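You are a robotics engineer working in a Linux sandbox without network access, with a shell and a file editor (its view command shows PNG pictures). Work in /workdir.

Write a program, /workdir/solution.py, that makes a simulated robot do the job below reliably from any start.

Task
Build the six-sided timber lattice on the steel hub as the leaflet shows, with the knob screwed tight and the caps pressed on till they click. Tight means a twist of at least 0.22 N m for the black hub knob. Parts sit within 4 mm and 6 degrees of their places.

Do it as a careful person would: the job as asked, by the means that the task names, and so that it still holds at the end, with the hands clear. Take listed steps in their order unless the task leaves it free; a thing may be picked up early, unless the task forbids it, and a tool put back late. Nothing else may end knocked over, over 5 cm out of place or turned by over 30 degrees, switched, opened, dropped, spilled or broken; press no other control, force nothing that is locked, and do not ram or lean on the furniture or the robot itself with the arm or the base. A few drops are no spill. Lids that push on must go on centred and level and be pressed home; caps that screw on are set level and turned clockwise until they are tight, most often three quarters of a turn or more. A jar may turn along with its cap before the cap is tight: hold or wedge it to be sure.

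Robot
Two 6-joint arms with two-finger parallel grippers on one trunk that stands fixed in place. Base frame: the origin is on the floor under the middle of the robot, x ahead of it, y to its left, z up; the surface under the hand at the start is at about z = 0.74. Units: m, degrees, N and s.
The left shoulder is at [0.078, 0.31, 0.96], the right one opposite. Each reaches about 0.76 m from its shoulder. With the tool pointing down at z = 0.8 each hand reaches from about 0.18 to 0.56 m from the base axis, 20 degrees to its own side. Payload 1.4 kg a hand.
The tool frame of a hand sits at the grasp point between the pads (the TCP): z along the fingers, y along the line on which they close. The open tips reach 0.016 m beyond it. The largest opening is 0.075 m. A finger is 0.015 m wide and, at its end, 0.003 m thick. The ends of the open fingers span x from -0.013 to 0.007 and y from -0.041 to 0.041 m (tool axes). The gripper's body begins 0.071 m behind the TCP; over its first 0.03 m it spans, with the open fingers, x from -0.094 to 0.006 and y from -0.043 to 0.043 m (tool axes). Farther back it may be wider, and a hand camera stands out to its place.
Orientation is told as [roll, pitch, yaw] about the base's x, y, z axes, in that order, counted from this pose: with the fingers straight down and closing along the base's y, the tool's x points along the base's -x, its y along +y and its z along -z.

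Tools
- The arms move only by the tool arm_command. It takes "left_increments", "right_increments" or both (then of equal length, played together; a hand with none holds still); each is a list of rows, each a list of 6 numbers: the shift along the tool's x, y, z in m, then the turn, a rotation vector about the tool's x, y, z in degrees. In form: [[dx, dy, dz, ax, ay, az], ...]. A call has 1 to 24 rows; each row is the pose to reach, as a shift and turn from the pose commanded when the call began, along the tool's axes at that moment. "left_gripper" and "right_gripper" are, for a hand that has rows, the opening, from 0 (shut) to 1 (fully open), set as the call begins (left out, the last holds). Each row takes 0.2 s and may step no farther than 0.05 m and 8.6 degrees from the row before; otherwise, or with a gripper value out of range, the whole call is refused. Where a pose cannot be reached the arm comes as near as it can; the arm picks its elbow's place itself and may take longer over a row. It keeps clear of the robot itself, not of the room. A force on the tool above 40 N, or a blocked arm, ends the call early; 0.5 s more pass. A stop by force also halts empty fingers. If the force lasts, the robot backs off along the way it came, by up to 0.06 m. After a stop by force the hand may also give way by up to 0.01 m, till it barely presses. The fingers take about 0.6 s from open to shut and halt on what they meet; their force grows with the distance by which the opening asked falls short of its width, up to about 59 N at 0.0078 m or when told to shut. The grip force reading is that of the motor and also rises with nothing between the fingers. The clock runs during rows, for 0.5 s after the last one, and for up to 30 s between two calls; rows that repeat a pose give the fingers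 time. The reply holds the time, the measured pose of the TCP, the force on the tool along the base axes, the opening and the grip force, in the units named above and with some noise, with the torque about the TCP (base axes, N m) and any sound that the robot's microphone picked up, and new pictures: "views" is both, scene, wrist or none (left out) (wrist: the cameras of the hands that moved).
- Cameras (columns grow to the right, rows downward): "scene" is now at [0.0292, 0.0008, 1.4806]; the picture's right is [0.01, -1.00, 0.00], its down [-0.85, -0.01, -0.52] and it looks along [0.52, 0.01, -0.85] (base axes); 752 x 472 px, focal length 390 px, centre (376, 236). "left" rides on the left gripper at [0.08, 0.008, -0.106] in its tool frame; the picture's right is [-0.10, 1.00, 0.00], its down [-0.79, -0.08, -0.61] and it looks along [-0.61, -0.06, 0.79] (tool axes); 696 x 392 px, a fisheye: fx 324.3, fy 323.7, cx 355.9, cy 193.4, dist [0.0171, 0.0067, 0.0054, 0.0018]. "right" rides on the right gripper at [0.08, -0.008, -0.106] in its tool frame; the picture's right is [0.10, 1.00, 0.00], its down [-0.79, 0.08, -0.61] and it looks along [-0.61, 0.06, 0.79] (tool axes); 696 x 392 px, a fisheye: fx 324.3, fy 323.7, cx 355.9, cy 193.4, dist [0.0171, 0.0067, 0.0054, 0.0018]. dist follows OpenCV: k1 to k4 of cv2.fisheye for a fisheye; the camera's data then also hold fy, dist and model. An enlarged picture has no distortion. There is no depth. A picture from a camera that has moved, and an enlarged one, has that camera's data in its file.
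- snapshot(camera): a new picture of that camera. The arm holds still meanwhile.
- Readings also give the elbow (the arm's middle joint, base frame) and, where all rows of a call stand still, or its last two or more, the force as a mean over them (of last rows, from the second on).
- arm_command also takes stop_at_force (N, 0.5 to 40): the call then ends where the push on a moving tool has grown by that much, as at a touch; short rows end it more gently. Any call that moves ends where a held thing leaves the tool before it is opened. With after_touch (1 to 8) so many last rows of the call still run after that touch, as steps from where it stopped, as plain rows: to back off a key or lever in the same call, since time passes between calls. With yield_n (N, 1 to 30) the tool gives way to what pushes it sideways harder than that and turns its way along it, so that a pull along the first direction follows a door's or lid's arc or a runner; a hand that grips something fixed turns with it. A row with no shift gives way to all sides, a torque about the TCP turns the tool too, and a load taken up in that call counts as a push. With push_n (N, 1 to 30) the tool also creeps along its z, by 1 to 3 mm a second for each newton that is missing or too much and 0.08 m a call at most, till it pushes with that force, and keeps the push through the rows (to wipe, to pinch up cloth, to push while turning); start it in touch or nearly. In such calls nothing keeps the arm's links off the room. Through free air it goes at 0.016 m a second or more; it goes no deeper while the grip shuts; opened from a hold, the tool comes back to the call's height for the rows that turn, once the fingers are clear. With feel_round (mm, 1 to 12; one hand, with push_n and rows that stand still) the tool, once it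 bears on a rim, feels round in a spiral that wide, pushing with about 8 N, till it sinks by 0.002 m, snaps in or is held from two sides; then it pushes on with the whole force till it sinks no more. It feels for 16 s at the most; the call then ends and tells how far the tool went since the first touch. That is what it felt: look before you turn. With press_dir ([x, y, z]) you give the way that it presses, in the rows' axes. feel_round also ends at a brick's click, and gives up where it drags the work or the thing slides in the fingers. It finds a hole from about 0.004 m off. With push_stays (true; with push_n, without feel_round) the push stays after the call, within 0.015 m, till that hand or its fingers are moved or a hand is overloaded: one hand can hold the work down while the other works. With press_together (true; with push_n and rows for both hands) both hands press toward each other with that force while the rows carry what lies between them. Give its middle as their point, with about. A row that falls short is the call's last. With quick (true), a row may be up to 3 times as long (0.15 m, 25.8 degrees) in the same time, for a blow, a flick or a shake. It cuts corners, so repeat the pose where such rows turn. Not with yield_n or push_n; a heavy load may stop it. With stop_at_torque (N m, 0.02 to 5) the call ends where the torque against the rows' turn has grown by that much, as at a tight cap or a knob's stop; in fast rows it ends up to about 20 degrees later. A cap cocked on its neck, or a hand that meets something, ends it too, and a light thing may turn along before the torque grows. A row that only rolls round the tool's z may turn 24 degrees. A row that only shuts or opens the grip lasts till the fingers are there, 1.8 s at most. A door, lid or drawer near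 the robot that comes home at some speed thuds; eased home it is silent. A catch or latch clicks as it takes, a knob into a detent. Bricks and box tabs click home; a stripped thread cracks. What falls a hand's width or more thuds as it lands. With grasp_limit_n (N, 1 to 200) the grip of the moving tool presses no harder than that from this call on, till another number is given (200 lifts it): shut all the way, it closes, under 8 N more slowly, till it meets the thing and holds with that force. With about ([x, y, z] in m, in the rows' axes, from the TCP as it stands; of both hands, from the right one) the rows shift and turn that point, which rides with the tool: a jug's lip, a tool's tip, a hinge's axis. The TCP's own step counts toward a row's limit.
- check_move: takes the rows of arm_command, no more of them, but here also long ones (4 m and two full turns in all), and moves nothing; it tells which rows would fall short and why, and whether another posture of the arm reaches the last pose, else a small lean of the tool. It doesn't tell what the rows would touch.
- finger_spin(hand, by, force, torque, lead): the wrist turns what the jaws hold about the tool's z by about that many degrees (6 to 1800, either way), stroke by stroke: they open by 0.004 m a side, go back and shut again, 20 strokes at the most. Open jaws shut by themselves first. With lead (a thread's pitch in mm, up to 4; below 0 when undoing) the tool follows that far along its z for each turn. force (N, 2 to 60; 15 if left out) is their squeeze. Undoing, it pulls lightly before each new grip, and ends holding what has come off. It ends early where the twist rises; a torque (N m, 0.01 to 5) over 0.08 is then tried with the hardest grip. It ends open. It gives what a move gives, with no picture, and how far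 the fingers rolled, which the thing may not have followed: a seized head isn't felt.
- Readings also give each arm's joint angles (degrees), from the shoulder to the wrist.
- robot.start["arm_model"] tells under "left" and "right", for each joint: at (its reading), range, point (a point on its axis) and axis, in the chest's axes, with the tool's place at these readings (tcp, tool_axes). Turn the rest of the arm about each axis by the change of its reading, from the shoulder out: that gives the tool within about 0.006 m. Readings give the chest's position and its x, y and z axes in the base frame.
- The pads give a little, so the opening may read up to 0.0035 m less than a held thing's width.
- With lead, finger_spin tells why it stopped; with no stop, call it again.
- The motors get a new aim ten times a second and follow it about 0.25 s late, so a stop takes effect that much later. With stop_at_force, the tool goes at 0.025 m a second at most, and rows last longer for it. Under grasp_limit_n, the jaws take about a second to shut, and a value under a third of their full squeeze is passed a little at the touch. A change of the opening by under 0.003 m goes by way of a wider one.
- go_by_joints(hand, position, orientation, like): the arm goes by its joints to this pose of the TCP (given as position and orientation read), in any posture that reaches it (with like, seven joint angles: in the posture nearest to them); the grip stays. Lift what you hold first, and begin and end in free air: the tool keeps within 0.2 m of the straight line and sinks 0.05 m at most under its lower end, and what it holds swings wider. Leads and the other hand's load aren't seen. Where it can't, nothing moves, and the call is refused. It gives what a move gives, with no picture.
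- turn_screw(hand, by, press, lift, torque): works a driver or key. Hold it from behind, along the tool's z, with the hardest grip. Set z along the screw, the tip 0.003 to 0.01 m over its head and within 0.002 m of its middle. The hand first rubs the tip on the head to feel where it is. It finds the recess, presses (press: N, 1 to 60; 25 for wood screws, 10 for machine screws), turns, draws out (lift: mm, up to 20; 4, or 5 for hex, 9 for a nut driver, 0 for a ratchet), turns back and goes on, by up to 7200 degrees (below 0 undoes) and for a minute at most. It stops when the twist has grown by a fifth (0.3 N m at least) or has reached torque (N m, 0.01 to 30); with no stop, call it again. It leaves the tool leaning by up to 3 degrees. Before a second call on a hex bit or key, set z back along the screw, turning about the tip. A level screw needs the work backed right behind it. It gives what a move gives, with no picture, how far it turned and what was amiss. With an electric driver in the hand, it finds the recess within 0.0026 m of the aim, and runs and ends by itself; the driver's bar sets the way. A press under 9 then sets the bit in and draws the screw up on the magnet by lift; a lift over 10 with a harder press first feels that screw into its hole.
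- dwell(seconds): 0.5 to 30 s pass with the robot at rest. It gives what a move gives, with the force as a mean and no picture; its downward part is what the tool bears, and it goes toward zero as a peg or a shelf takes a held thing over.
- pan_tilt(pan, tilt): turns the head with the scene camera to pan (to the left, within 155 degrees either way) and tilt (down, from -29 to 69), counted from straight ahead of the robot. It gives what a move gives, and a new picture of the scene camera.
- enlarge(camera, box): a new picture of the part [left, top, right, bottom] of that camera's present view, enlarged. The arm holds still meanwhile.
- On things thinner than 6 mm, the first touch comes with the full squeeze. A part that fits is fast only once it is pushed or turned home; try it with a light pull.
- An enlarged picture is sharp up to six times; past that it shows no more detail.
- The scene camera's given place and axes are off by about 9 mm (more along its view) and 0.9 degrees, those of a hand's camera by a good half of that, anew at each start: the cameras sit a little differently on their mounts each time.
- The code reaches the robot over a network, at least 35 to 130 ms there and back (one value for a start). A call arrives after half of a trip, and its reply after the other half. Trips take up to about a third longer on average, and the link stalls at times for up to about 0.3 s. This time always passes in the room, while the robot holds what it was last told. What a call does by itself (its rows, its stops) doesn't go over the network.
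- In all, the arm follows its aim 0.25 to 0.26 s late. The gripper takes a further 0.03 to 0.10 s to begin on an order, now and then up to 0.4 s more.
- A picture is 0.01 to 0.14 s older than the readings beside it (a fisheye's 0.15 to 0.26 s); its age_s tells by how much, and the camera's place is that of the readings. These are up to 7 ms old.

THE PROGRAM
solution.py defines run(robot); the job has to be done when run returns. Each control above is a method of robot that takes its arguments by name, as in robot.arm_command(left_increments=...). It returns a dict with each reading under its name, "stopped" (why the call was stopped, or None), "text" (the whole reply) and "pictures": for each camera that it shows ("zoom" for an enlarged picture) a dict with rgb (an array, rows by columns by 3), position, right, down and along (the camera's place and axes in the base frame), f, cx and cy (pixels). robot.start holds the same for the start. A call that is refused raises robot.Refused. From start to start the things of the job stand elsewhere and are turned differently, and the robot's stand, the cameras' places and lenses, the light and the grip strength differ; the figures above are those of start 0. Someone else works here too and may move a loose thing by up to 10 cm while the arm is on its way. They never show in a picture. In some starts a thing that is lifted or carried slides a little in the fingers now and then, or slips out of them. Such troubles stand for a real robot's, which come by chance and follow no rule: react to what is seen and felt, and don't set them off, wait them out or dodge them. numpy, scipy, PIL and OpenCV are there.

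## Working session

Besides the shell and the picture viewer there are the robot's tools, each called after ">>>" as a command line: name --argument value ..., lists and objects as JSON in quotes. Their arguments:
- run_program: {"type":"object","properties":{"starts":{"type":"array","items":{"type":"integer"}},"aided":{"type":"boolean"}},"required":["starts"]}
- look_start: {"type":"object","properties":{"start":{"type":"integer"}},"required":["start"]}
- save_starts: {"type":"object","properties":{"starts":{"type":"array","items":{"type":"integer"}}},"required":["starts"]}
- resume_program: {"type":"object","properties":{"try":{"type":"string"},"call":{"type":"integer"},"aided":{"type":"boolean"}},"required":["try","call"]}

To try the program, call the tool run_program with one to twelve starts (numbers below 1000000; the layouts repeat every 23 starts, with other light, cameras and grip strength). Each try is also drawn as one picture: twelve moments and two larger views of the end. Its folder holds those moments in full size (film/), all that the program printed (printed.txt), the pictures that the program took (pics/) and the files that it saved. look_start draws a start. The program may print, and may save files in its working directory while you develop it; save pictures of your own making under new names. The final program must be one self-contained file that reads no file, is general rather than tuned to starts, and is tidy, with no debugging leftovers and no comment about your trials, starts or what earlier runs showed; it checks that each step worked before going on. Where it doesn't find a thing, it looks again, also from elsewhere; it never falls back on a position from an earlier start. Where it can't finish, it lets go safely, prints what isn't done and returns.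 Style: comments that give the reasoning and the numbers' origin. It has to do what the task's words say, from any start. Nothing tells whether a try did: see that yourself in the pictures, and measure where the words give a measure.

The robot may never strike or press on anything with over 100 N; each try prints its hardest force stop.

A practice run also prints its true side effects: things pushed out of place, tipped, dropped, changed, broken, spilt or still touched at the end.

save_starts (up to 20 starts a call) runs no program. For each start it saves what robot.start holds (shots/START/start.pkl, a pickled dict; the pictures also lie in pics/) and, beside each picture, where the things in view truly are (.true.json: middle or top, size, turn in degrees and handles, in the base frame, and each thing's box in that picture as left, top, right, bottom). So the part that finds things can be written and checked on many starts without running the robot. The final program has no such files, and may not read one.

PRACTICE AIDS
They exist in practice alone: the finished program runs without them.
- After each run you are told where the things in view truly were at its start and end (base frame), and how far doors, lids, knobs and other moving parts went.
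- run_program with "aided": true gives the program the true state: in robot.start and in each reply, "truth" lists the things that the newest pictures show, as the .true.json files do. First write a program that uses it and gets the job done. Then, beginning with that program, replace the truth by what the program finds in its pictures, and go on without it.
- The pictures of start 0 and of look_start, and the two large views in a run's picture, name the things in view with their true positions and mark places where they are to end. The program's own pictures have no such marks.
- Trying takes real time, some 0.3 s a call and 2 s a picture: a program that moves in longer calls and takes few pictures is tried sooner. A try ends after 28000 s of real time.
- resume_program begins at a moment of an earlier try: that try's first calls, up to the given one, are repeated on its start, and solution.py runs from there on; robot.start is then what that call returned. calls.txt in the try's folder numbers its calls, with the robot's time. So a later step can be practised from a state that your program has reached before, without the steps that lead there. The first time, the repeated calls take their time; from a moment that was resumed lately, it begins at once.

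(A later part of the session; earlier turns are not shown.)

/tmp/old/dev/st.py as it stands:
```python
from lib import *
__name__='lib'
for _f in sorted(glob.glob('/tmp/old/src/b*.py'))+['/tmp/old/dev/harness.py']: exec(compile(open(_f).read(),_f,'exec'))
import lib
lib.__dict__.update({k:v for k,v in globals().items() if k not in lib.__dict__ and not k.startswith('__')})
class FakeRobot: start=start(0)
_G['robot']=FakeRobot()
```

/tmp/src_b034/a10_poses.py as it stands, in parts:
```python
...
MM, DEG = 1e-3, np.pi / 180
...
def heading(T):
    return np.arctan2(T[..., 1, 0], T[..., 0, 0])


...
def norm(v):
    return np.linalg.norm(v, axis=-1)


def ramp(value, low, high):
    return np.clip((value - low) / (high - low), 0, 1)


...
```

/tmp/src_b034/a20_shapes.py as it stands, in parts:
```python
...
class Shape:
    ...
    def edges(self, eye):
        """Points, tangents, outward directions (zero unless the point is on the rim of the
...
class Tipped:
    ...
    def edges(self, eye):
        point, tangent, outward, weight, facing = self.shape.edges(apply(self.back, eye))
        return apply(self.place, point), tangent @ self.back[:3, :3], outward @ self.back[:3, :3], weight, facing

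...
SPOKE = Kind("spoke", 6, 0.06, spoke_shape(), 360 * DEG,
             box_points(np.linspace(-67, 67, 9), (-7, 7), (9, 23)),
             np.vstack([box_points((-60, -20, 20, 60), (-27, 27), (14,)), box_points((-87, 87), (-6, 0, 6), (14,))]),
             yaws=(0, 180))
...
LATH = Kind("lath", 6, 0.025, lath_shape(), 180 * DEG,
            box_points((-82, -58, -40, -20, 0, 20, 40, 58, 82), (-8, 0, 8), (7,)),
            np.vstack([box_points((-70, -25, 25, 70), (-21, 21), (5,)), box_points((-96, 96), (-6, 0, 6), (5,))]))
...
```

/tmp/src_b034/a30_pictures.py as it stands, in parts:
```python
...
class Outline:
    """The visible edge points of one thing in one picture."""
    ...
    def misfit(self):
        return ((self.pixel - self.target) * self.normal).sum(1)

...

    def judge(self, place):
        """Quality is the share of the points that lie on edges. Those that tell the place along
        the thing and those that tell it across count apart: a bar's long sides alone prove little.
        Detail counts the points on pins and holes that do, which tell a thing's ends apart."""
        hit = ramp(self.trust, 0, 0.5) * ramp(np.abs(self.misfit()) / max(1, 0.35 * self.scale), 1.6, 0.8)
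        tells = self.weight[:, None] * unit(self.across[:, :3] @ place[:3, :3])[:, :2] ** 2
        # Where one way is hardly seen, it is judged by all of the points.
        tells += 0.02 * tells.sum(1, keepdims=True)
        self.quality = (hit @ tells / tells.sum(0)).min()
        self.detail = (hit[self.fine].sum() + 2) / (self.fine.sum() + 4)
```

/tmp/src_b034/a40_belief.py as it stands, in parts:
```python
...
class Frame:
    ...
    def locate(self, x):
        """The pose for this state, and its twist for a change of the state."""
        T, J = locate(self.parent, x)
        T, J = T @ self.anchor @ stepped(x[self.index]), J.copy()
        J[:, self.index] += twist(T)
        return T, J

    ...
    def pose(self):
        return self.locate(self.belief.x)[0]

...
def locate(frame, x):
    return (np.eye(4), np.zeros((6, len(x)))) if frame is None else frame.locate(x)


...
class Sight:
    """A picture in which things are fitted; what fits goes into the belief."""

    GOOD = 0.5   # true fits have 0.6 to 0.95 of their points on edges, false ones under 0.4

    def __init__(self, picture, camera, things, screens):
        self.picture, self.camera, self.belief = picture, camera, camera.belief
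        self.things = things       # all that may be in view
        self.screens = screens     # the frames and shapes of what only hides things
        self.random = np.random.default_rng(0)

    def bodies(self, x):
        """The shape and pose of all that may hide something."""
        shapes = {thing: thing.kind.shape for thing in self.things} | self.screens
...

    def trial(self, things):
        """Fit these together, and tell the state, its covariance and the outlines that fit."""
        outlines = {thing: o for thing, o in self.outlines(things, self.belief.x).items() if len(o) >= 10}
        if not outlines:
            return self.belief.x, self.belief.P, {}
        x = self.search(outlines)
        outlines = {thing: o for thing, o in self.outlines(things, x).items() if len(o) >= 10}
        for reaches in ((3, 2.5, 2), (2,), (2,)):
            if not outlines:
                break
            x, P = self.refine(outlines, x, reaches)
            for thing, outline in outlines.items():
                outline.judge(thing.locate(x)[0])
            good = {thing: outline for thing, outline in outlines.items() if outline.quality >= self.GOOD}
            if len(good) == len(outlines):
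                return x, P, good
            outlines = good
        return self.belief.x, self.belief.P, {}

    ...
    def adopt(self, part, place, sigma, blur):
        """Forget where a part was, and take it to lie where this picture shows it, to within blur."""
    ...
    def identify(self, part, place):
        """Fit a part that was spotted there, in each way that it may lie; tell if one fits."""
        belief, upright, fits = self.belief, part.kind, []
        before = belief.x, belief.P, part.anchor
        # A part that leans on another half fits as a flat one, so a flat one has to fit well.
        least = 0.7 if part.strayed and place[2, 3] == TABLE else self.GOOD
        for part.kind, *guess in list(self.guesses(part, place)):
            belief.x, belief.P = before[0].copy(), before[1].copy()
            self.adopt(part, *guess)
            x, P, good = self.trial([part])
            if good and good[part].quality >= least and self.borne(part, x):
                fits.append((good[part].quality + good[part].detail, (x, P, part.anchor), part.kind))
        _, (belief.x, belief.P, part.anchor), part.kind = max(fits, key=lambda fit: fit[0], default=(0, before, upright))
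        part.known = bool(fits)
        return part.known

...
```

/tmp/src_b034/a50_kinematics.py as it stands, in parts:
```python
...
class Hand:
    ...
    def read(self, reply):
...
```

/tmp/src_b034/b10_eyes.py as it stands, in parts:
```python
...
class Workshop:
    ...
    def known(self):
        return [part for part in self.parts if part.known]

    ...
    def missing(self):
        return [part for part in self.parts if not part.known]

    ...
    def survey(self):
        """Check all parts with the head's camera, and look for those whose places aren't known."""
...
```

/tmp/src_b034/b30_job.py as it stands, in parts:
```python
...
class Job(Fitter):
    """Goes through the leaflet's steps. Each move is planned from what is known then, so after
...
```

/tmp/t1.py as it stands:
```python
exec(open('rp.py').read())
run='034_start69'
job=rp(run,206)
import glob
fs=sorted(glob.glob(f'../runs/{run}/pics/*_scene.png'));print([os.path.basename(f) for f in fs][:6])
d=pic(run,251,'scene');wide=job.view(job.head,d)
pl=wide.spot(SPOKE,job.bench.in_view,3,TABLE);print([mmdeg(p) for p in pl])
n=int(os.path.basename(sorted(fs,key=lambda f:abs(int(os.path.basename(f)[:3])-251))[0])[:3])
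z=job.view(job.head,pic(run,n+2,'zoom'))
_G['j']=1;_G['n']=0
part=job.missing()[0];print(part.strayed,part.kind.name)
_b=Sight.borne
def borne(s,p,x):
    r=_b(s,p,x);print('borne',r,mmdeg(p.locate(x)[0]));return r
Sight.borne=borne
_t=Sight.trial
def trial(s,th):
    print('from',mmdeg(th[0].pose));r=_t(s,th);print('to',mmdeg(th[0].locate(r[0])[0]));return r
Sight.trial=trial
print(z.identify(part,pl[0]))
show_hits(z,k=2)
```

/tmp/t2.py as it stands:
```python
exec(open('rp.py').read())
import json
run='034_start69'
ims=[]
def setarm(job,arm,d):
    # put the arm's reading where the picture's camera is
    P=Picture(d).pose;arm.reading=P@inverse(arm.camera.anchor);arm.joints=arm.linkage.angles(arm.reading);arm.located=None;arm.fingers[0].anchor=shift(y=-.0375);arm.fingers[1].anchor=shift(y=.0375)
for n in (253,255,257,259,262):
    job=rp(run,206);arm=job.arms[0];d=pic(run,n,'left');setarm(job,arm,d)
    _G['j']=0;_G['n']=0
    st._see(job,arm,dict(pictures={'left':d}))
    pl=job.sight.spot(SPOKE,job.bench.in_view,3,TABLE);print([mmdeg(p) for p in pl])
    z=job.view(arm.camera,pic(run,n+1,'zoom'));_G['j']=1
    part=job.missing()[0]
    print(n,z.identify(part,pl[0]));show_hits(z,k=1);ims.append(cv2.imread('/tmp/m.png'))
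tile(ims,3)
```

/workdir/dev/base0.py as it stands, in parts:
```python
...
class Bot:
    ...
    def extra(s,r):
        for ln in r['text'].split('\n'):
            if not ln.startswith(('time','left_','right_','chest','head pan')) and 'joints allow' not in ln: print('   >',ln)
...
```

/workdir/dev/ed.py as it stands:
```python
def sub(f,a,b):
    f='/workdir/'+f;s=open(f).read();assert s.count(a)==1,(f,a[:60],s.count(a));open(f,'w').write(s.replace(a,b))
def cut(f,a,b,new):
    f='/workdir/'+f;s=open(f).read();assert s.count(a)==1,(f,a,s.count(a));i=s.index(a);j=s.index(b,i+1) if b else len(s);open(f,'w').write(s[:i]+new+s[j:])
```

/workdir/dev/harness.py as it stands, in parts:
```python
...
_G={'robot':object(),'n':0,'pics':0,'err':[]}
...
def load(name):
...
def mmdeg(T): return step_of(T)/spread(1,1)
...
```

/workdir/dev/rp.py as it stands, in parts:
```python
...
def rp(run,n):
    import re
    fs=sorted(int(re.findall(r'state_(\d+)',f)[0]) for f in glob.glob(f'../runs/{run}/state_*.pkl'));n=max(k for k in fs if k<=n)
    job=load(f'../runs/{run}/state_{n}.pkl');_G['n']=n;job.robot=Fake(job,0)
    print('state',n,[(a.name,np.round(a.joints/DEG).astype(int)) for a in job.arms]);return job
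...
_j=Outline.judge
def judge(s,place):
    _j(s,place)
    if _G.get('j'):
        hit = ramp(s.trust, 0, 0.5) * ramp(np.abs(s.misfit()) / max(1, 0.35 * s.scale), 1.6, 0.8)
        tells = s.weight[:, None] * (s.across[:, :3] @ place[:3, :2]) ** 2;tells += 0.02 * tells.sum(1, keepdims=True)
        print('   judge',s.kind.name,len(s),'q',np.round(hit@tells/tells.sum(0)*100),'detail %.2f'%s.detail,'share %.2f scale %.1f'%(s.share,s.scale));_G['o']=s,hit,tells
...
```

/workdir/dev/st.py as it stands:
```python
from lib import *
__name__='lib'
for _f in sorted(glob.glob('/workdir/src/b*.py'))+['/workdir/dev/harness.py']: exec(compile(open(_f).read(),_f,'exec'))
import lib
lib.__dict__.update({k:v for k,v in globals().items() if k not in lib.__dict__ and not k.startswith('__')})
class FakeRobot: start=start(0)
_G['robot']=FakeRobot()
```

View /tmp/m.png

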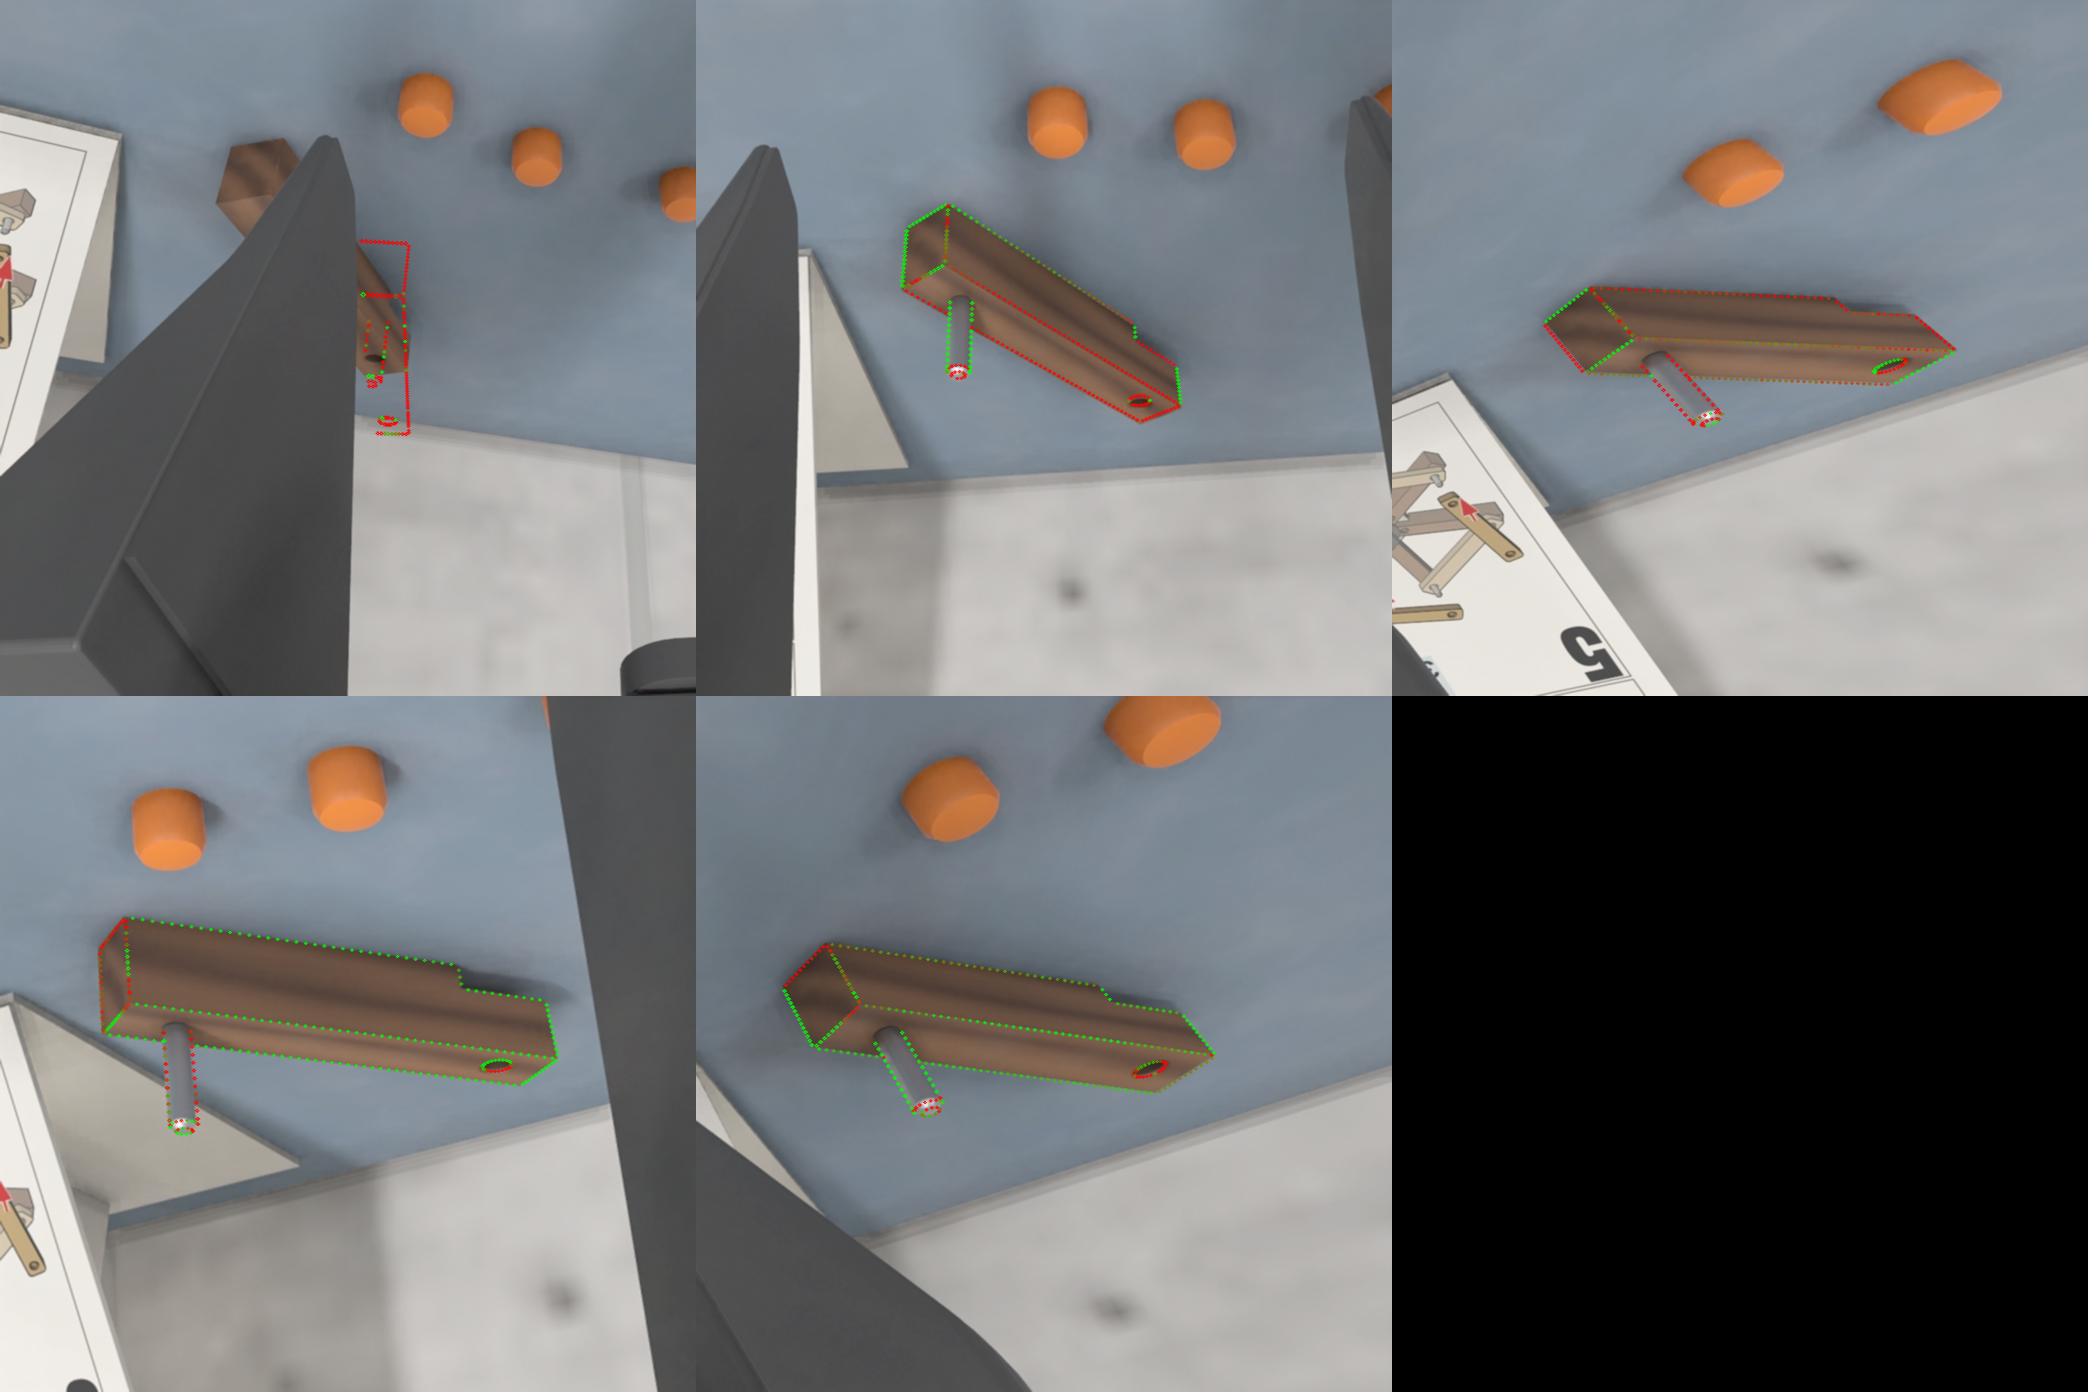

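```bash
cd /workdir; cat > /tmp/e.py <<'E'
from ed import *
sub('src/a30_pictures.py','''    def judge(self, place):
        """Quality is the share of the points that lie on edges. Those that tell the place along
        the thing and those that tell it across count apart: a bar's long sides alone prove little.
        Detail counts the points on pins and holes that do, which tell a thing's ends apart."""
        hit = ramp(self.trust, 0, 0.5) * ramp(np.abs(self.misfit()) / max(1, 0.35 * self.scale), 1.6, 0.8)
''','''    def judge(self, place, slack):
        """Quality is the share of the points that lie on edges, to within a pixel or slack (mm). Those that
        tell the place along the thing and those that tell it across count apart: a bar's long sides alone
        prove little. Detail counts the points on pins and holes that do, which tell a thing's ends apart."""
        hit = ramp(self.trust, 0, 0.5) * ramp(np.abs(self.misfit()) / max(1, slack * self.scale), 1.6, 0.8)
''')
sub('src/a40_belief.py','''    def trial(self, things):''','''    def trial(self, things, slack=SLACK):''')
sub('src/a40_belief.py','''outline.judge(thing.locate(x)[0])''','''outline.judge(thing.locate(x)[0], slack)''')
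sub('src/a40_belief.py','''false ones under 0.4
''','''false ones under 0.4
    SLACK = 0.35   # mm by which a true outline may be off its edge
''')
sub('src/a40_belief.py','''        for part.kind, *guess in list(self.guesses(part, place)):
            belief.x, belief.P = before[0].copy(), before[1].copy()
            self.adopt(part, *guess)
            x, P, good = self.trial([part])
            if good and good[part].quality >= least and self.borne(part, x):
                fits.append((good[part].quality + good[part].detail, (x, P, part.anchor), part.kind))
''','''        # Seen from afar, half a degree in the camera's tilt changes a thing's size by 1.5 %, which is 1.1 mm at
        # a bar's ends. That blurs the ways to lie, so it is only granted where none of them fits without it.
        far_bar = upright in (SPOKE, LATH) and norm(place[:3, 3] - self.camera.pose[:3, 3]) > 0.3
        guesses = list(self.guesses(part, place))
        for slack in (self.SLACK, 1.1)[:1 + far_bar]:
            for part.kind, *guess in [] if fits else guesses:
                belief.x, belief.P = before[0].copy(), before[1].copy()
                self.adopt(part, *guess)
                x, P, good = self.trial([part], slack)
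                if good and good[part].quality >= least and self.borne(part, x):
                    fits.append((good[part].quality + good[part].detail, (x, P, part.anchor), part.kind))
''')
sub('dev/rp.py','''def judge(s,place):
    _j(s,place)''','''def judge(s,place,slack):
    _j(s,place,slack)''')
sub('dev/rp.py','max(1, 0.35 * s.scale)','max(1, slack * s.scale)')
E
cat dev/ed.py; PYTHONPATH=$PYTHONPATH:dev python3 /tmp/e.py; grep -n 'judge(' src/*.py; grep -n -B2 -A3 'GOOD =' src/a40_belief.py; cd dev; sed -i 's/def trial(s,th):/def trial(s,th,*a):/; s/_t(s,th)/_t(s,th,*a)/' /tmp/t1.py; export PYTHONPATH=$PYTHONPATH:. OMP_NUM_THREADS=1;  python3 /tmp/t1.py | grep -v '^state\|^\.\./\|^from\|^to'; python3 /tmp/t2.py 2>&1 | grep -v '^state\|^\.\./'; cd ..; grep -c 'identify.*False' runs/0{26,33,34}_start*/log.txt | grep -v ':0'
```

```text
def sub(f,a,b):
    f='/workdir/'+f;s=open(f).read();assert s.count(a)==1,(f,a[:60],s.count(a));open(f,'w').write(s.replace(a,b))
def cut(f,a,b,new):
    f='/workdir/'+f;s=open(f).read();assert s.count(a)==1,(f,a,s.count(a));i=s.index(a);j=s.index(b,i+1) if b else len(s);open(f,'w').write(s[:i]+new+s[j:])
src/a30_pictures.py:185:    def judge(self, place, slack):
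src/a40_belief.py:267:                outline.judge(thing.locate(x)[0], slack)
130-    """A picture in which things are fitted; what fits goes into the belief."""
131-
132:    GOOD = 0.5   # true fits have 0.6 to 0.95 of their points on edges, false ones under 0.4
133-    SLACK = 0.35   # mm by which a true outline may be off its edge
134-
135-    def __init__(self, picture, camera, things, screens):
['000_scene.png', '005_scene.png', '249_scene.png', '305_scene.png', '348_scene.png', '546_scene.png']
[array([818.3, 223.8, 740.0,   0.0,   0.0,  34.3])]
False spoke
   judge spoke 276 q [29.0 70.0] detail 0.14 share 1.00 scale 2.1
   judge spoke 279 q [45.0 89.0] detail 0.56 share 1.00 scale 2.1
   judge spoke 274 q [55.0 75.0] detail 0.20 share 1.00 scale 2.1
borne True [817.8 223.3 740.0   0.0   0.0  35.0]
   judge spoke 279 q [96.0 96.0] detail 0.94 share 1.00 scale 2.1
borne True [ 817.8  223.2  740.0   -0.0   -0.0 -144.9]
True
[array([859.6, 259.4, 740.0,   0.0,   0.0,  13.9])]
   judge spoke 136 q [10.0 15.0] detail 0.14 share 0.67 scale 2.0
   judge spoke 138 q [16.0 13.0] detail 0.23 share 0.65 scale 2.0
   judge spoke 144 q [21.0 26.0] detail 0.14 share 0.69 scale 2.0
   judge spoke 136 q [27.0 20.0] detail 0.35 share 0.65 scale 2.0
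253 False
[array([820.7, 224.7, 740.0,   0.0,   0.0,  35.9])]
   judge spoke 273 q [41.0 28.0] detail 0.10 share 1.00 scale 2.5
   judge spoke 276 q [69.0 40.0] detail 0.47 share 1.00 scale 2.5
   judge spoke 273 q [50.0 71.0] detail 0.20 share 1.00 scale 2.5
   judge spoke 276 q [87.0 95.0] detail 0.83 share 1.00 scale 2.5
255 True
[array([807.8, 216.5, 740.0,   0.0,   0.0,  30.8])]
   judge spoke 270 q [27.0 19.0] detail 0.15 share 1.00 scale 1.5
   judge spoke 277 q [30.0 20.0] detail 0.26 share 1.00 scale 1.5
   judge spoke 270 q [36.0 40.0] detail 0.21 share 1.00 scale 1.5
   judge spoke 277 q [63.0 69.0] detail 0.63 share 1.00 scale 1.5
257 True
[array([811.6, 230.9, 740.0,   0.0,   0.0,  29.8])]
   judge spoke 276 q [42.0 44.0] detail 0.09 share 1.00 scale 3.2
   judge spoke 281 q [45.0 80.0] detail 0.43 share 1.00 scale 3.2
   judge spoke 277 q [52.0 63.0] detail 0.13 share 1.00 scale 3.2
   judge spoke 281 q [92.0 97.0] detail 0.92 share 1.00 scale 3.2
259 True
[array([819.0, 224.0, 740.0,   0.0,   0.0,  37.2])]
   judge spoke 277 q [45.0 59.0] detail 0.10 share 1.00 scale 2.3
   judge spoke 280 q [68.0 79.0] detail 0.54 share 1.00 scale 2.3
262 True
runs/026_start23/log.txt:4
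runs/026_start30/log.txt:1
runs/026_start31/log.txt:2
runs/026_start32/log.txt:1
runs/033_start46/log.txt:2
runs/033_start49/log.txt:12
runs/033_start53/log.txt:1
runs/034_start69/log.txt:13
runs/034_start76/log.txt:1
runs/034_start79/log.txt:1
runs/034_start80/log.txt:2
```

```bash
cd /workdir; cat > /tmp/e.py <<'E'
from ed import *
cut('src/a40_belief.py','''        # Seen from afar, half a degree''','''        _, (belief.x, belief.P, part.anchor), part.kind = max(''','''        # Seen from afar, half a degree in the camera's tilt changes a thing's size by 1.5 %: 1.1 mm at a bar's ends.
        slack = 1.1 if upright in (SPOKE, LATH) and norm(place[:3, 3] - self.camera.pose[:3, 3]) > 0.3 else self.SLACK
        for part.kind, *guess in list(self.guesses(part, place)):
            belief.x, belief.P = before[0].copy(), before[1].copy()
            self.adopt(part, *guess)
            x, P, good = self.trial([part], slack)
            if good and good[part].quality >= least and self.borne(part, x):
                fits.append((good[part].quality + good[part].detail, (x, P, part.anchor), part.kind))
''')
sub('src/a40_belief.py','''    GOOD = 0.5   # true''','''    GOOD = 0.5     # true''')
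E
PYTHONPATH=$PYTHONPATH:dev python3 /tmp/e.py; ls runs/034_start69 | grep -v '^s0\|^state'; cat runs/034_start69/pics/006_zoom.json | head -c 700; echo; sed -n 1,12p runs/034_start69/calls.txt | cut -c1-200; sed -n 1,76p src/a60_bench.py; grep -h 'identify.*False' runs/0{26,33,34}_start*/log.txt | cut -c1-80 | awk '{print $3,$4}' | sort | uniq -c
```

```text
calls.txt
film
film.png
log.txt
pics
printed.txt
solution.py
{"position": [0.0295, 0.0001, 1.4809], "right": [0.0004, -1.0, 0.0], "down": [-0.8488, -0.0003, -0.5287], "along": [0.5287, 0.0002, -0.8488], "f": 2262.7, "cx": 140.0, "cy": 171.1, "age_s": 0.032}
1 4.1 s arm_command
2 9.6 s arm_command
3 11.4 s arm_command
4 12.4 s pan_tilt
5 12.8 s enlarge
6 14.4 s enlarge
7 15.0 s enlarge
8 15.3 s enlarge
9 15.6 s enlarge
10 16.0 s enlarge
11 16.3 s enlarge
12 16.7 s enlarge

# ----------------------------------------------------------------------------
# The bench and the leaflet that stands on it
# ----------------------------------------------------------------------------

class Bench:
    """The bench's corners and the leaflet's foot. They are kept as pixels of the head's camera,
    so that they follow what is learnt about that camera later on."""

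    CELL = 4 * MM

    def __init__(self, picture, camera):
        self.picture, self.camera = picture, camera
        xs, ys = np.arange(0.05, 1.2, self.CELL), np.arange(-1, 1, self.CELL)
        cells = np.transpose(grid(xs, ys, [TABLE]))
        pixels = self.pixels(cells)
        blue, pale, dark = (picture.sample(picture.tones[name], pixels.reshape(len(xs), -1, 2)) > 0.5
                            for name in ("bench", "lath", "spoke"))
        # A row of parts may cut the blue in two, so their colours join it up.
        joined = ndimage.binary_closing(blue | pale | dark, np.ones((3, 3)))
        blue &= self.largest(joined & picture.inside(pixels).reshape(blue.shape), 7)
        corners = cv2.boxPoints(cv2.minAreaRect(cells[blue.ravel(), :2].astype(np.float32)))
        self.corner_pixels = self.pixels(np.c_[corners, np.full(4, TABLE)])
        # The leaflet is the only thing on the bench that is more than 12 cm across. It leans
        # back, so its nearest edge in the picture is its foot.
        sheet = self.largest(~blue & (self.inside(cells[:, :2]) > 0).reshape(blue.shape), 31)
        self.foot_pixels = None
        if sheet.any():
            columns = np.flatnonzero(sheet.any(0))
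            x, y = xs[sheet.argmax(0)[columns]], ys[columns]
            near = x < np.median(x) + 0.03
            for tolerance in (15 * MM, 8 * MM, 8 * MM):
                line = np.polyfit(y[near], x[near], 1)
                near = abs(np.polyval(line, y) - x) < tolerance
            ends = y[near][[0, -1]]
            self.foot_pixels = self.pixels(np.c_[np.polyval(line, ends), ends, np.full(2, TABLE)])

    @staticmethod
    def largest(mask, width):
        """The largest patch of the mask that is at least so many cells wide."""
        labels, _ = ndimage.label(cv2.morphologyEx(mask.astype(np.uint8), cv2.MORPH_OPEN, np.ones((width, width)),
                                                   borderValue=0))
        return labels == 1 + np.argmax(np.bincount(labels.ravel(), minlength=2)[1:])

    def eye(self):
        return self.picture.pose @ stepped(self.camera.belief.x[self.camera.index])

    def pixels(self, points):
        return self.picture.project(apply(inverse(self.eye()), points))

    def corners(self):
        return self.picture.ground(self.eye(), self.corner_pixels)[:, :2]

    def inside(self, points):
        """How far these points (x, y) are inside the bench's edges."""
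        corners = self.corners()
        middles = (corners + np.roll(corners, 1, 0)) / 2
        inward = unit(corners.mean(0) - middles)
        return (points @ inward.T - (middles * inward).sum(1)).min(-1)

    def behind_leaflet(self, points):
        """How far these points (x, y) are behind the leaflet's foot, and how far between its ends."""
        if self.foot_pixels is None:
            return np.full((2,) + points.shape[:-1], -1.0)
        ends = self.picture.ground(self.eye(), self.foot_pixels)[:, :2]
        along, offsets = unit(ends[1] - ends[0]), points - ends.mean(0)
        return offsets @ (along[1], -along[0]), norm(ends[1] - ends[0]) / 2 - abs(offsets @ along)

    def in_view(self, points, camera):
        """Whether a part may be seen at these points: the leaflet's drawings of parts don't count."""
        depth, between_ends = self.behind_leaflet(points)
        eye = camera[:2, 3]
        at_foot = points + (eye - points) * (np.maximum(depth, 0) / (depth - self.behind_leaflet(eye)[0]))[:, None]
        # Rising toward the camera, the sheet covers a wedge that widens a little faster than the rays do.
        covered = (depth > 0) & (np.maximum(between_ends, self.behind_leaflet(at_foot)[1]) > 0)
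        return (self.inside(points) > 0) & ~covered
      1 left knob
      7 left lath
     12 left spoke
      4 right lath
      4 right spoke
      2 scene cap
      5 scene lath
      5 scene spoke
```

```bash
cd /workdir/dev; cat > t_survey.py <<'E'
# replays the opening survey of earlier tries from their saved pictures, and compares with the state that the try reached
from st import *
import st
from PIL import Image
def data(f):
    d=json.load(open(f[:-4]+'.json'));d['rgb']=np.array(Image.open(f).convert('RGB'));return d
def one(run):
    fs=sorted(glob.glob(f'../runs/{run}/pics/0[0-3]*.png'))
    class R:
        start=dict(start(0));Refused=KeyError
        def pan_tilt(s,**k): return dict(text='',pictures={'scene':wide})
        def enlarge(s,camera,box):
            c=np.array([box[0]+box[2],box[1]+box[3]])/2
            mid=lambda z:(np.array(z['rgb'].shape[1::-1])/2-(z['cx'],z['cy']))/z['f']*wide['f']+(wide['cx'],wide['cy'])
            z=min(zooms,key=lambda z:norm(mid(z)-c));return dict(text='',pictures={'zoom':z})
    i=[k for k,f in enumerate(fs) if 'scene' in f][1];wide=data(fs[i]);zooms=[]
    for f in fs[i+1:]:
        if 'zoom' not in f: break
        zooms.append(data(f))
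    job=Job(R());job.park=lambda a:None;_G['n']=-1000
    puzzles=job.survey()
    n=min(int(f.split('_')[-1][:-4]) for f in glob.glob(f'../runs/{run}/state_*.pkl'));ref=load(f'../runs/{run}/state_{n}.pkl')
    worst=0,0;extra=[]
    for p in job.known():
        q=min((q for q in ref.known() if q.kind is p.kind),key=lambda q:norm(q.pose[:2,3]-p.pose[:2,3]));d=norm(q.pose[:2,3]-p.pose[:2,3])*1e3
        if d>30: extra.append((p.kind.name,mmdeg(p.pose)[[0,1,5]]));continue
        per=p.kind.period;a=abs((heading(p.pose)-heading(q.pose)+per/2)%per-per/2)/DEG if per else 0
        worst=max(worst[0],d),max(worst[1],a)
    print(run,'known',len(job.known()),'ref',len(ref.known()),'worst %.1f mm %.1f deg'%worst,'puzzles',len(puzzles),extra,flush=True)
for r in sys.argv[1:]: one(r)
E
export OMP_NUM_THREADS=1; (python3 t_survey.py $(cd ../runs; ls -d 034_start* 026_start2*) > /tmp/s1.txt 2>&1 &  python3 t_survey.py $(cd ../runs; ls -d 033_start* 026_start3*) > /tmp/s2.txt 2>&1; wait); cat /tmp/s1.txt /tmp/s2.txt | cut -c1-160
```

```text
Traceback (most recent call last):
  File "/workdir/dev/t_survey.py", line 30, in <module>
    for r in sys.argv[1:]: one(r)
                           ~~~^^^
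  File "/workdir/dev/t_survey.py", line 20, in one
    job=Job(R());job.park=lambda a:None;_G['n']=-1000
                                        ^^
NameError: name '_G' is not defined
Traceback (most recent call last):
  File "/workdir/dev/t_survey.py", line 30, in <module>
    for r in sys.argv[1:]: one(r)
                           ~~~^^^
  File "/workdir/dev/t_survey.py", line 20, in one
    job=Job(R());job.park=lambda a:None;_G['n']=-1000
                                        ^^
NameError: name '_G' is not defined
```

```bash
cd /workdir/dev; sed -i "s/;_G\['n'\]=-1000/;st._G['n']=-1000/" t_survey.py; export OMP_NUM_THREADS=1; (python3 t_survey.py $(cd ../runs; ls -d 034_start* 026_start2*) > /tmp/s1.txt 2>&1 &  python3 t_survey.py $(cd ../runs; ls -d 033_start* 026_start3*) > /tmp/s2.txt 2>&1; wait); cat /tmp/s1.txt /tmp/s2.txt | cut -c1-160
```

```text
[-999]   > pan_tilt 
026_start23 known 16 ref 20 worst 6.1 mm 1.1 deg puzzles 3 []
[-999]   > pan_tilt 
026_start24 known 17 ref 20 worst 6.4 mm 0.3 deg puzzles 1 []
[-999]   > pan_tilt 
026_start25 known 19 ref 20 worst 6.9 mm 0.3 deg puzzles 0 []
[-999]   > pan_tilt 
026_start26 known 18 ref 20 worst 3.6 mm 0.4 deg puzzles 1 []
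[-999]   > pan_tilt 
026_start27 known 15 ref 20 worst 5.9 mm 0.2 deg puzzles 3 []
[-999]   > pan_tilt 
026_start28 known 16 ref 20 worst 7.7 mm 0.2 deg puzzles 3 []
[-999]   > pan_tilt 
026_start29 known 16 ref 20 worst 3.0 mm 1.2 deg puzzles 3 []
[-999]   > pan_tilt 
034_start69 known 16 ref 19 worst 2.3 mm 2.5 deg puzzles 4 [('spoke', array([ 816.7,  224.1, -144.9]))]
[-999]   > pan_tilt 
034_start70 known 17 ref 20 worst 4.5 mm 0.1 deg puzzles 1 []
[-999]   > pan_tilt 
034_start71 known 19 ref 20 worst 5.8 mm 179.9 deg puzzles 0 []
[-999]   > pan_tilt 
034_start72 known 17 ref 20 worst 4.2 mm 0.4 deg puzzles 2 []
[-999]   > pan_tilt 
034_start73 known 15 ref 20 worst 6.8 mm 0.4 deg puzzles 3 []
[-999]   > pan_tilt 
034_start74 known 16 ref 20 worst 9.0 mm 0.6 deg puzzles 3 []
[-999]   > pan_tilt 
034_start75 known 16 ref 20 worst 2.2 mm 1.1 deg puzzles 2 []
[-999]   > pan_tilt 
034_start76 known 14 ref 20 worst 2.7 mm 0.3 deg puzzles 4 []
[-999]   > pan_tilt 
034_start77 known 18 ref 20 worst 7.1 mm 0.3 deg puzzles 0 []
[-999]   > pan_tilt 
034_start78 known 16 ref 20 worst 4.9 mm 1.2 deg puzzles 1 []
[-999]   > pan_tilt 
034_start79 known 17 ref 20 worst 2.4 mm 0.2 deg puzzles 2 []
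[-999]   > pan_tilt 
034_start80 known 15 ref 20 worst 6.0 mm 0.3 deg puzzles 2 []
[-999]   > pan_tilt 
026_start30 known 14 ref 20 worst 3.0 mm 19.1 deg puzzles 4 []
[-999]   > pan_tilt 
026_start31 known 17 ref 20 worst 10.7 mm 0.7 deg puzzles 1 []
[-999]   > pan_tilt 
026_start32 known 16 ref 20 worst 7.3 mm 4.9 deg puzzles 1 []
[-999]   > pan_tilt 
026_start33 known 17 ref 20 worst 3.1 mm 9.1 deg puzzles 2 []
[-999]   > pan_tilt 
026_start34 known 15 ref 20 worst 3.2 mm 0.4 deg puzzles 3 []
[-999]   > pan_tilt 
033_start46 known 17 ref 20 worst 2.4 mm 3.5 deg puzzles 3 []
[-999]   > pan_tilt 
033_start47 known 17 ref 20 worst 3.5 mm 0.4 deg puzzles 1 []
[-999]   > pan_tilt 
033_start48 known 18 ref 20 worst 10.5 mm 1.1 deg puzzles 1 []
[-999]   > pan_tilt 
033_start49 known 18 ref 20 worst 4.8 mm 0.5 deg puzzles 1 []
[-999]   > pan_tilt 
033_start50 known 15 ref 20 worst 9.9 mm 0.6 deg puzzles 3 []
[-999]   > pan_tilt 
033_start51 known 16 ref 20 worst 7.5 mm 0.3 deg puzzles 3 []
[-999]   > pan_tilt 
033_start52 known 17 ref 20 worst 11.0 mm 0.6 deg puzzles 1 []
[-999]   > pan_tilt 
033_start53 known 15 ref 20 worst 9.2 mm 0.5 deg puzzles 1 []
[-999]   > pan_tilt 
033_start54 known 18 ref 20 worst 4.6 mm 0.1 deg puzzles 0 []
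[-999]   > pan_tilt 
033_start55 known 16 ref 20 worst 3.5 mm 1.9 deg puzzles 1 []
[-999]   > pan_tilt 
033_start56 known 16 ref 20 worst 2.8 mm 0.2 deg puzzles 3 []
[-999]   > pan_tilt 
033_start57 known 16 ref 20 worst 4.6 mm 0.2 deg puzzles 2 []
```

```bash
cd /workdir/dev; sed -i "s/;st._G\['n'\]=-1000/;st._G['n']=-1000;job.screens=lambda:{job.plate:PLATE};st.say=lambda *a:None/" t_survey.py; export OMP_NUM_THREADS=1; (python3 t_survey.py $(cd ../runs; ls -d 034_start* 026_start2*) > /tmp/s1.txt 2>&1 &  python3 t_survey.py $(cd ../runs; ls -d 033_start* 026_start3*) > /tmp/s2.txt 2>&1; wait); cat /tmp/s1.txt /tmp/s2.txt | cut -c1-160
```

```text
026_start23 known 20 ref 20 worst 4.5 mm 0.4 deg puzzles 0 []
026_start24 known 20 ref 20 worst 6.4 mm 0.3 deg puzzles 0 []
026_start25 known 20 ref 20 worst 6.6 mm 0.2 deg puzzles 0 []
026_start26 known 20 ref 20 worst 4.5 mm 0.4 deg puzzles 0 []
026_start27 known 19 ref 20 worst 5.5 mm 0.3 deg puzzles 1 []
026_start28 known 20 ref 20 worst 8.3 mm 0.2 deg puzzles 0 []
026_start29 known 19 ref 20 worst 2.3 mm 0.2 deg puzzles 1 []
034_start69 known 20 ref 19 worst 3.1 mm 0.3 deg puzzles 0 [('spoke', array([ 815.9,  223.3, -145.0]))]
034_start70 known 20 ref 20 worst 4.0 mm 0.1 deg puzzles 0 []
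034_start71 known 20 ref 20 worst 5.8 mm 179.8 deg puzzles 0 []
034_start72 known 19 ref 20 worst 4.0 mm 0.4 deg puzzles 1 []
034_start73 known 19 ref 20 worst 6.7 mm 0.4 deg puzzles 1 []
034_start74 known 20 ref 20 worst 10.7 mm 0.6 deg puzzles 0 []
034_start75 known 20 ref 20 worst 2.5 mm 0.4 deg puzzles 0 []
034_start76 known 19 ref 20 worst 3.1 mm 0.4 deg puzzles 1 []
034_start77 known 20 ref 20 worst 7.1 mm 0.3 deg puzzles 0 []
034_start78 known 20 ref 20 worst 4.7 mm 0.4 deg puzzles 0 []
034_start79 known 20 ref 20 worst 2.2 mm 0.2 deg puzzles 0 []
034_start80 known 19 ref 20 worst 4.9 mm 0.2 deg puzzles 1 []
026_start30 known 20 ref 20 worst 3.2 mm 7.9 deg puzzles 0 []
026_start31 known 19 ref 20 worst 10.7 mm 0.7 deg puzzles 1 []
026_start32 known 20 ref 20 worst 5.5 mm 0.7 deg puzzles 0 []
026_start33 known 20 ref 20 worst 2.6 mm 9.1 deg puzzles 0 []
026_start34 known 20 ref 20 worst 4.3 mm 0.3 deg puzzles 0 []
033_start46 known 20 ref 20 worst 3.4 mm 0.2 deg puzzles 0 []
033_start47 known 20 ref 20 worst 3.4 mm 0.4 deg puzzles 0 []
033_start48 known 20 ref 20 worst 10.4 mm 1.2 deg puzzles 0 []
033_start49 known 20 ref 20 worst 5.0 mm 0.6 deg puzzles 0 []
033_start50 known 20 ref 20 worst 10.1 mm 0.7 deg puzzles 0 []
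033_start51 known 20 ref 20 worst 8.5 mm 10.0 deg puzzles 0 []
033_start52 known 20 ref 20 worst 11.8 mm 0.6 deg puzzles 0 []
033_start53 known 20 ref 20 worst 10.2 mm 0.5 deg puzzles 0 []
033_start54 known 20 ref 20 worst 4.7 mm 0.1 deg puzzles 0 []
033_start55 known 20 ref 20 worst 3.4 mm 0.3 deg puzzles 0 []
033_start56 known 19 ref 20 worst 2.6 mm 0.2 deg puzzles 1 []
033_start57 known 20 ref 20 worst 2.6 mm 0.2 deg puzzles 0 []
```

```bash
cd /workdir/dev; cat >> t_survey.py <<'E'
E
python3 - <<'E'
s=open('t_survey.py').read()
s=s.replace("        worst=max(worst[0],d)","        if a>3: extra.append(('turn',p.kind.name,mmdeg(p.pose)[[0,1,5]],mmdeg(q.pose)[[0,1,5]]))\n        worst=max(worst[0],d)")
s=s.replace("len(puzzles),extra","[p*1e3 for p in puzzles],[p.kind.name for p in job.missing()],extra")
s=s.replace("for r in sys.argv","""if os.environ.get('J'):
    _j=Outline.judge
    def judge(s,place,slack):
        _j(s,place,slack);print('   ',s.kind.name,mmdeg(place)[[0,1,5]],'q %.2f d %.2f'%(s.quality,s.detail))
    Outline.judge=judge
for r in sys.argv""")
open('t_survey.py','w').write(s)
E
export OMP_NUM_THREADS=1; python3 t_survey.py 034_start7{2,3,6} 034_start80 026_start{27,29,30,31,33} 033_start5{1,6} | cut -c1-260; J=1 python3 t_survey.py 034_start71 | grep 'spoke' | cut -c1-260
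```

```text
034_start72 known 19 ref 20 worst 4.0 mm 0.4 deg puzzles [array([ 507.5, -350.5])] ['knob'] []
034_start73 known 19 ref 20 worst 6.7 mm 0.4 deg puzzles [array([ 583.9, -128.6])] ['knob'] []
034_start76 known 19 ref 20 worst 3.1 mm 0.4 deg puzzles [array([619.6, -69.6])] ['knob'] []
034_start80 known 19 ref 20 worst 4.9 mm 0.2 deg puzzles [array([ 421.2, -240.3])] ['knob'] []
026_start27 known 19 ref 20 worst 5.5 mm 0.3 deg puzzles [array([ 583.0, -138.8])] ['knob'] []
026_start29 known 19 ref 20 worst 2.3 mm 0.2 deg puzzles [array([422.1, 109.1])] ['hub'] []
026_start30 known 20 ref 20 worst 3.2 mm 7.9 deg puzzles [] [] [('turn', 'knob', array([623.4, -66.7,  27.4]), array([622.3, -63.7,  19.5]))]
026_start31 known 19 ref 20 worst 10.7 mm 0.7 deg puzzles [array([590.3, 231.1])] ['spoke'] []
026_start33 known 20 ref 20 worst 2.6 mm 9.1 deg puzzles [] [] [('turn', 'knob', array([ 545.9, -405.0,   -6.1]), array([ 547.7, -406.4,    3.0]))]
033_start51 known 20 ref 20 worst 8.5 mm 10.0 deg puzzles [] [] [('turn', 'knob', array([ 278.5, -165.6,   48.5]), array([ 285.3, -161.1,   -1.5]))]
033_start56 known 19 ref 20 worst 2.6 mm 0.2 deg puzzles [array([ 544.8, -410.1])] ['knob'] []
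    spoke [283.2 259.8  75.9] q 0.95 d 0.94
    spoke [ 282.8  259.3 -104.1] q 0.60 d 0.31
    spoke [405.6 290.3 132.5] q 0.52 d 0.11
    spoke [406.2 290.4 -47.4] q 0.98 d 0.92
    spoke [249.4  68.1  65.7] q 0.91 d 0.93
    spoke [ 249.1   67.9 -114.3] q 0.55 d 0.30
    spoke [362.6 485.1  38.2] q 0.97 d 0.91
    spoke [ 362.8  486.0 -141.8] q 0.51 d 0.26
    spoke [516.3 470.4  55.4] q 0.96 d 0.92
    spoke [ 516.7  471.0 -124.7] q 0.43 d 0.25
    spoke [749.3 256.3 105.1] q 0.95 d 0.94
    spoke [748.4 256.0 -74.9] q 0.56 d 0.20
034_start71 known 20 ref 20 worst 5.8 mm 179.8 deg puzzles [] [] [('turn', 'spoke', array([747.6, 255.3, 105.2]), array([751.7, 255.7, -74.6]))]
```

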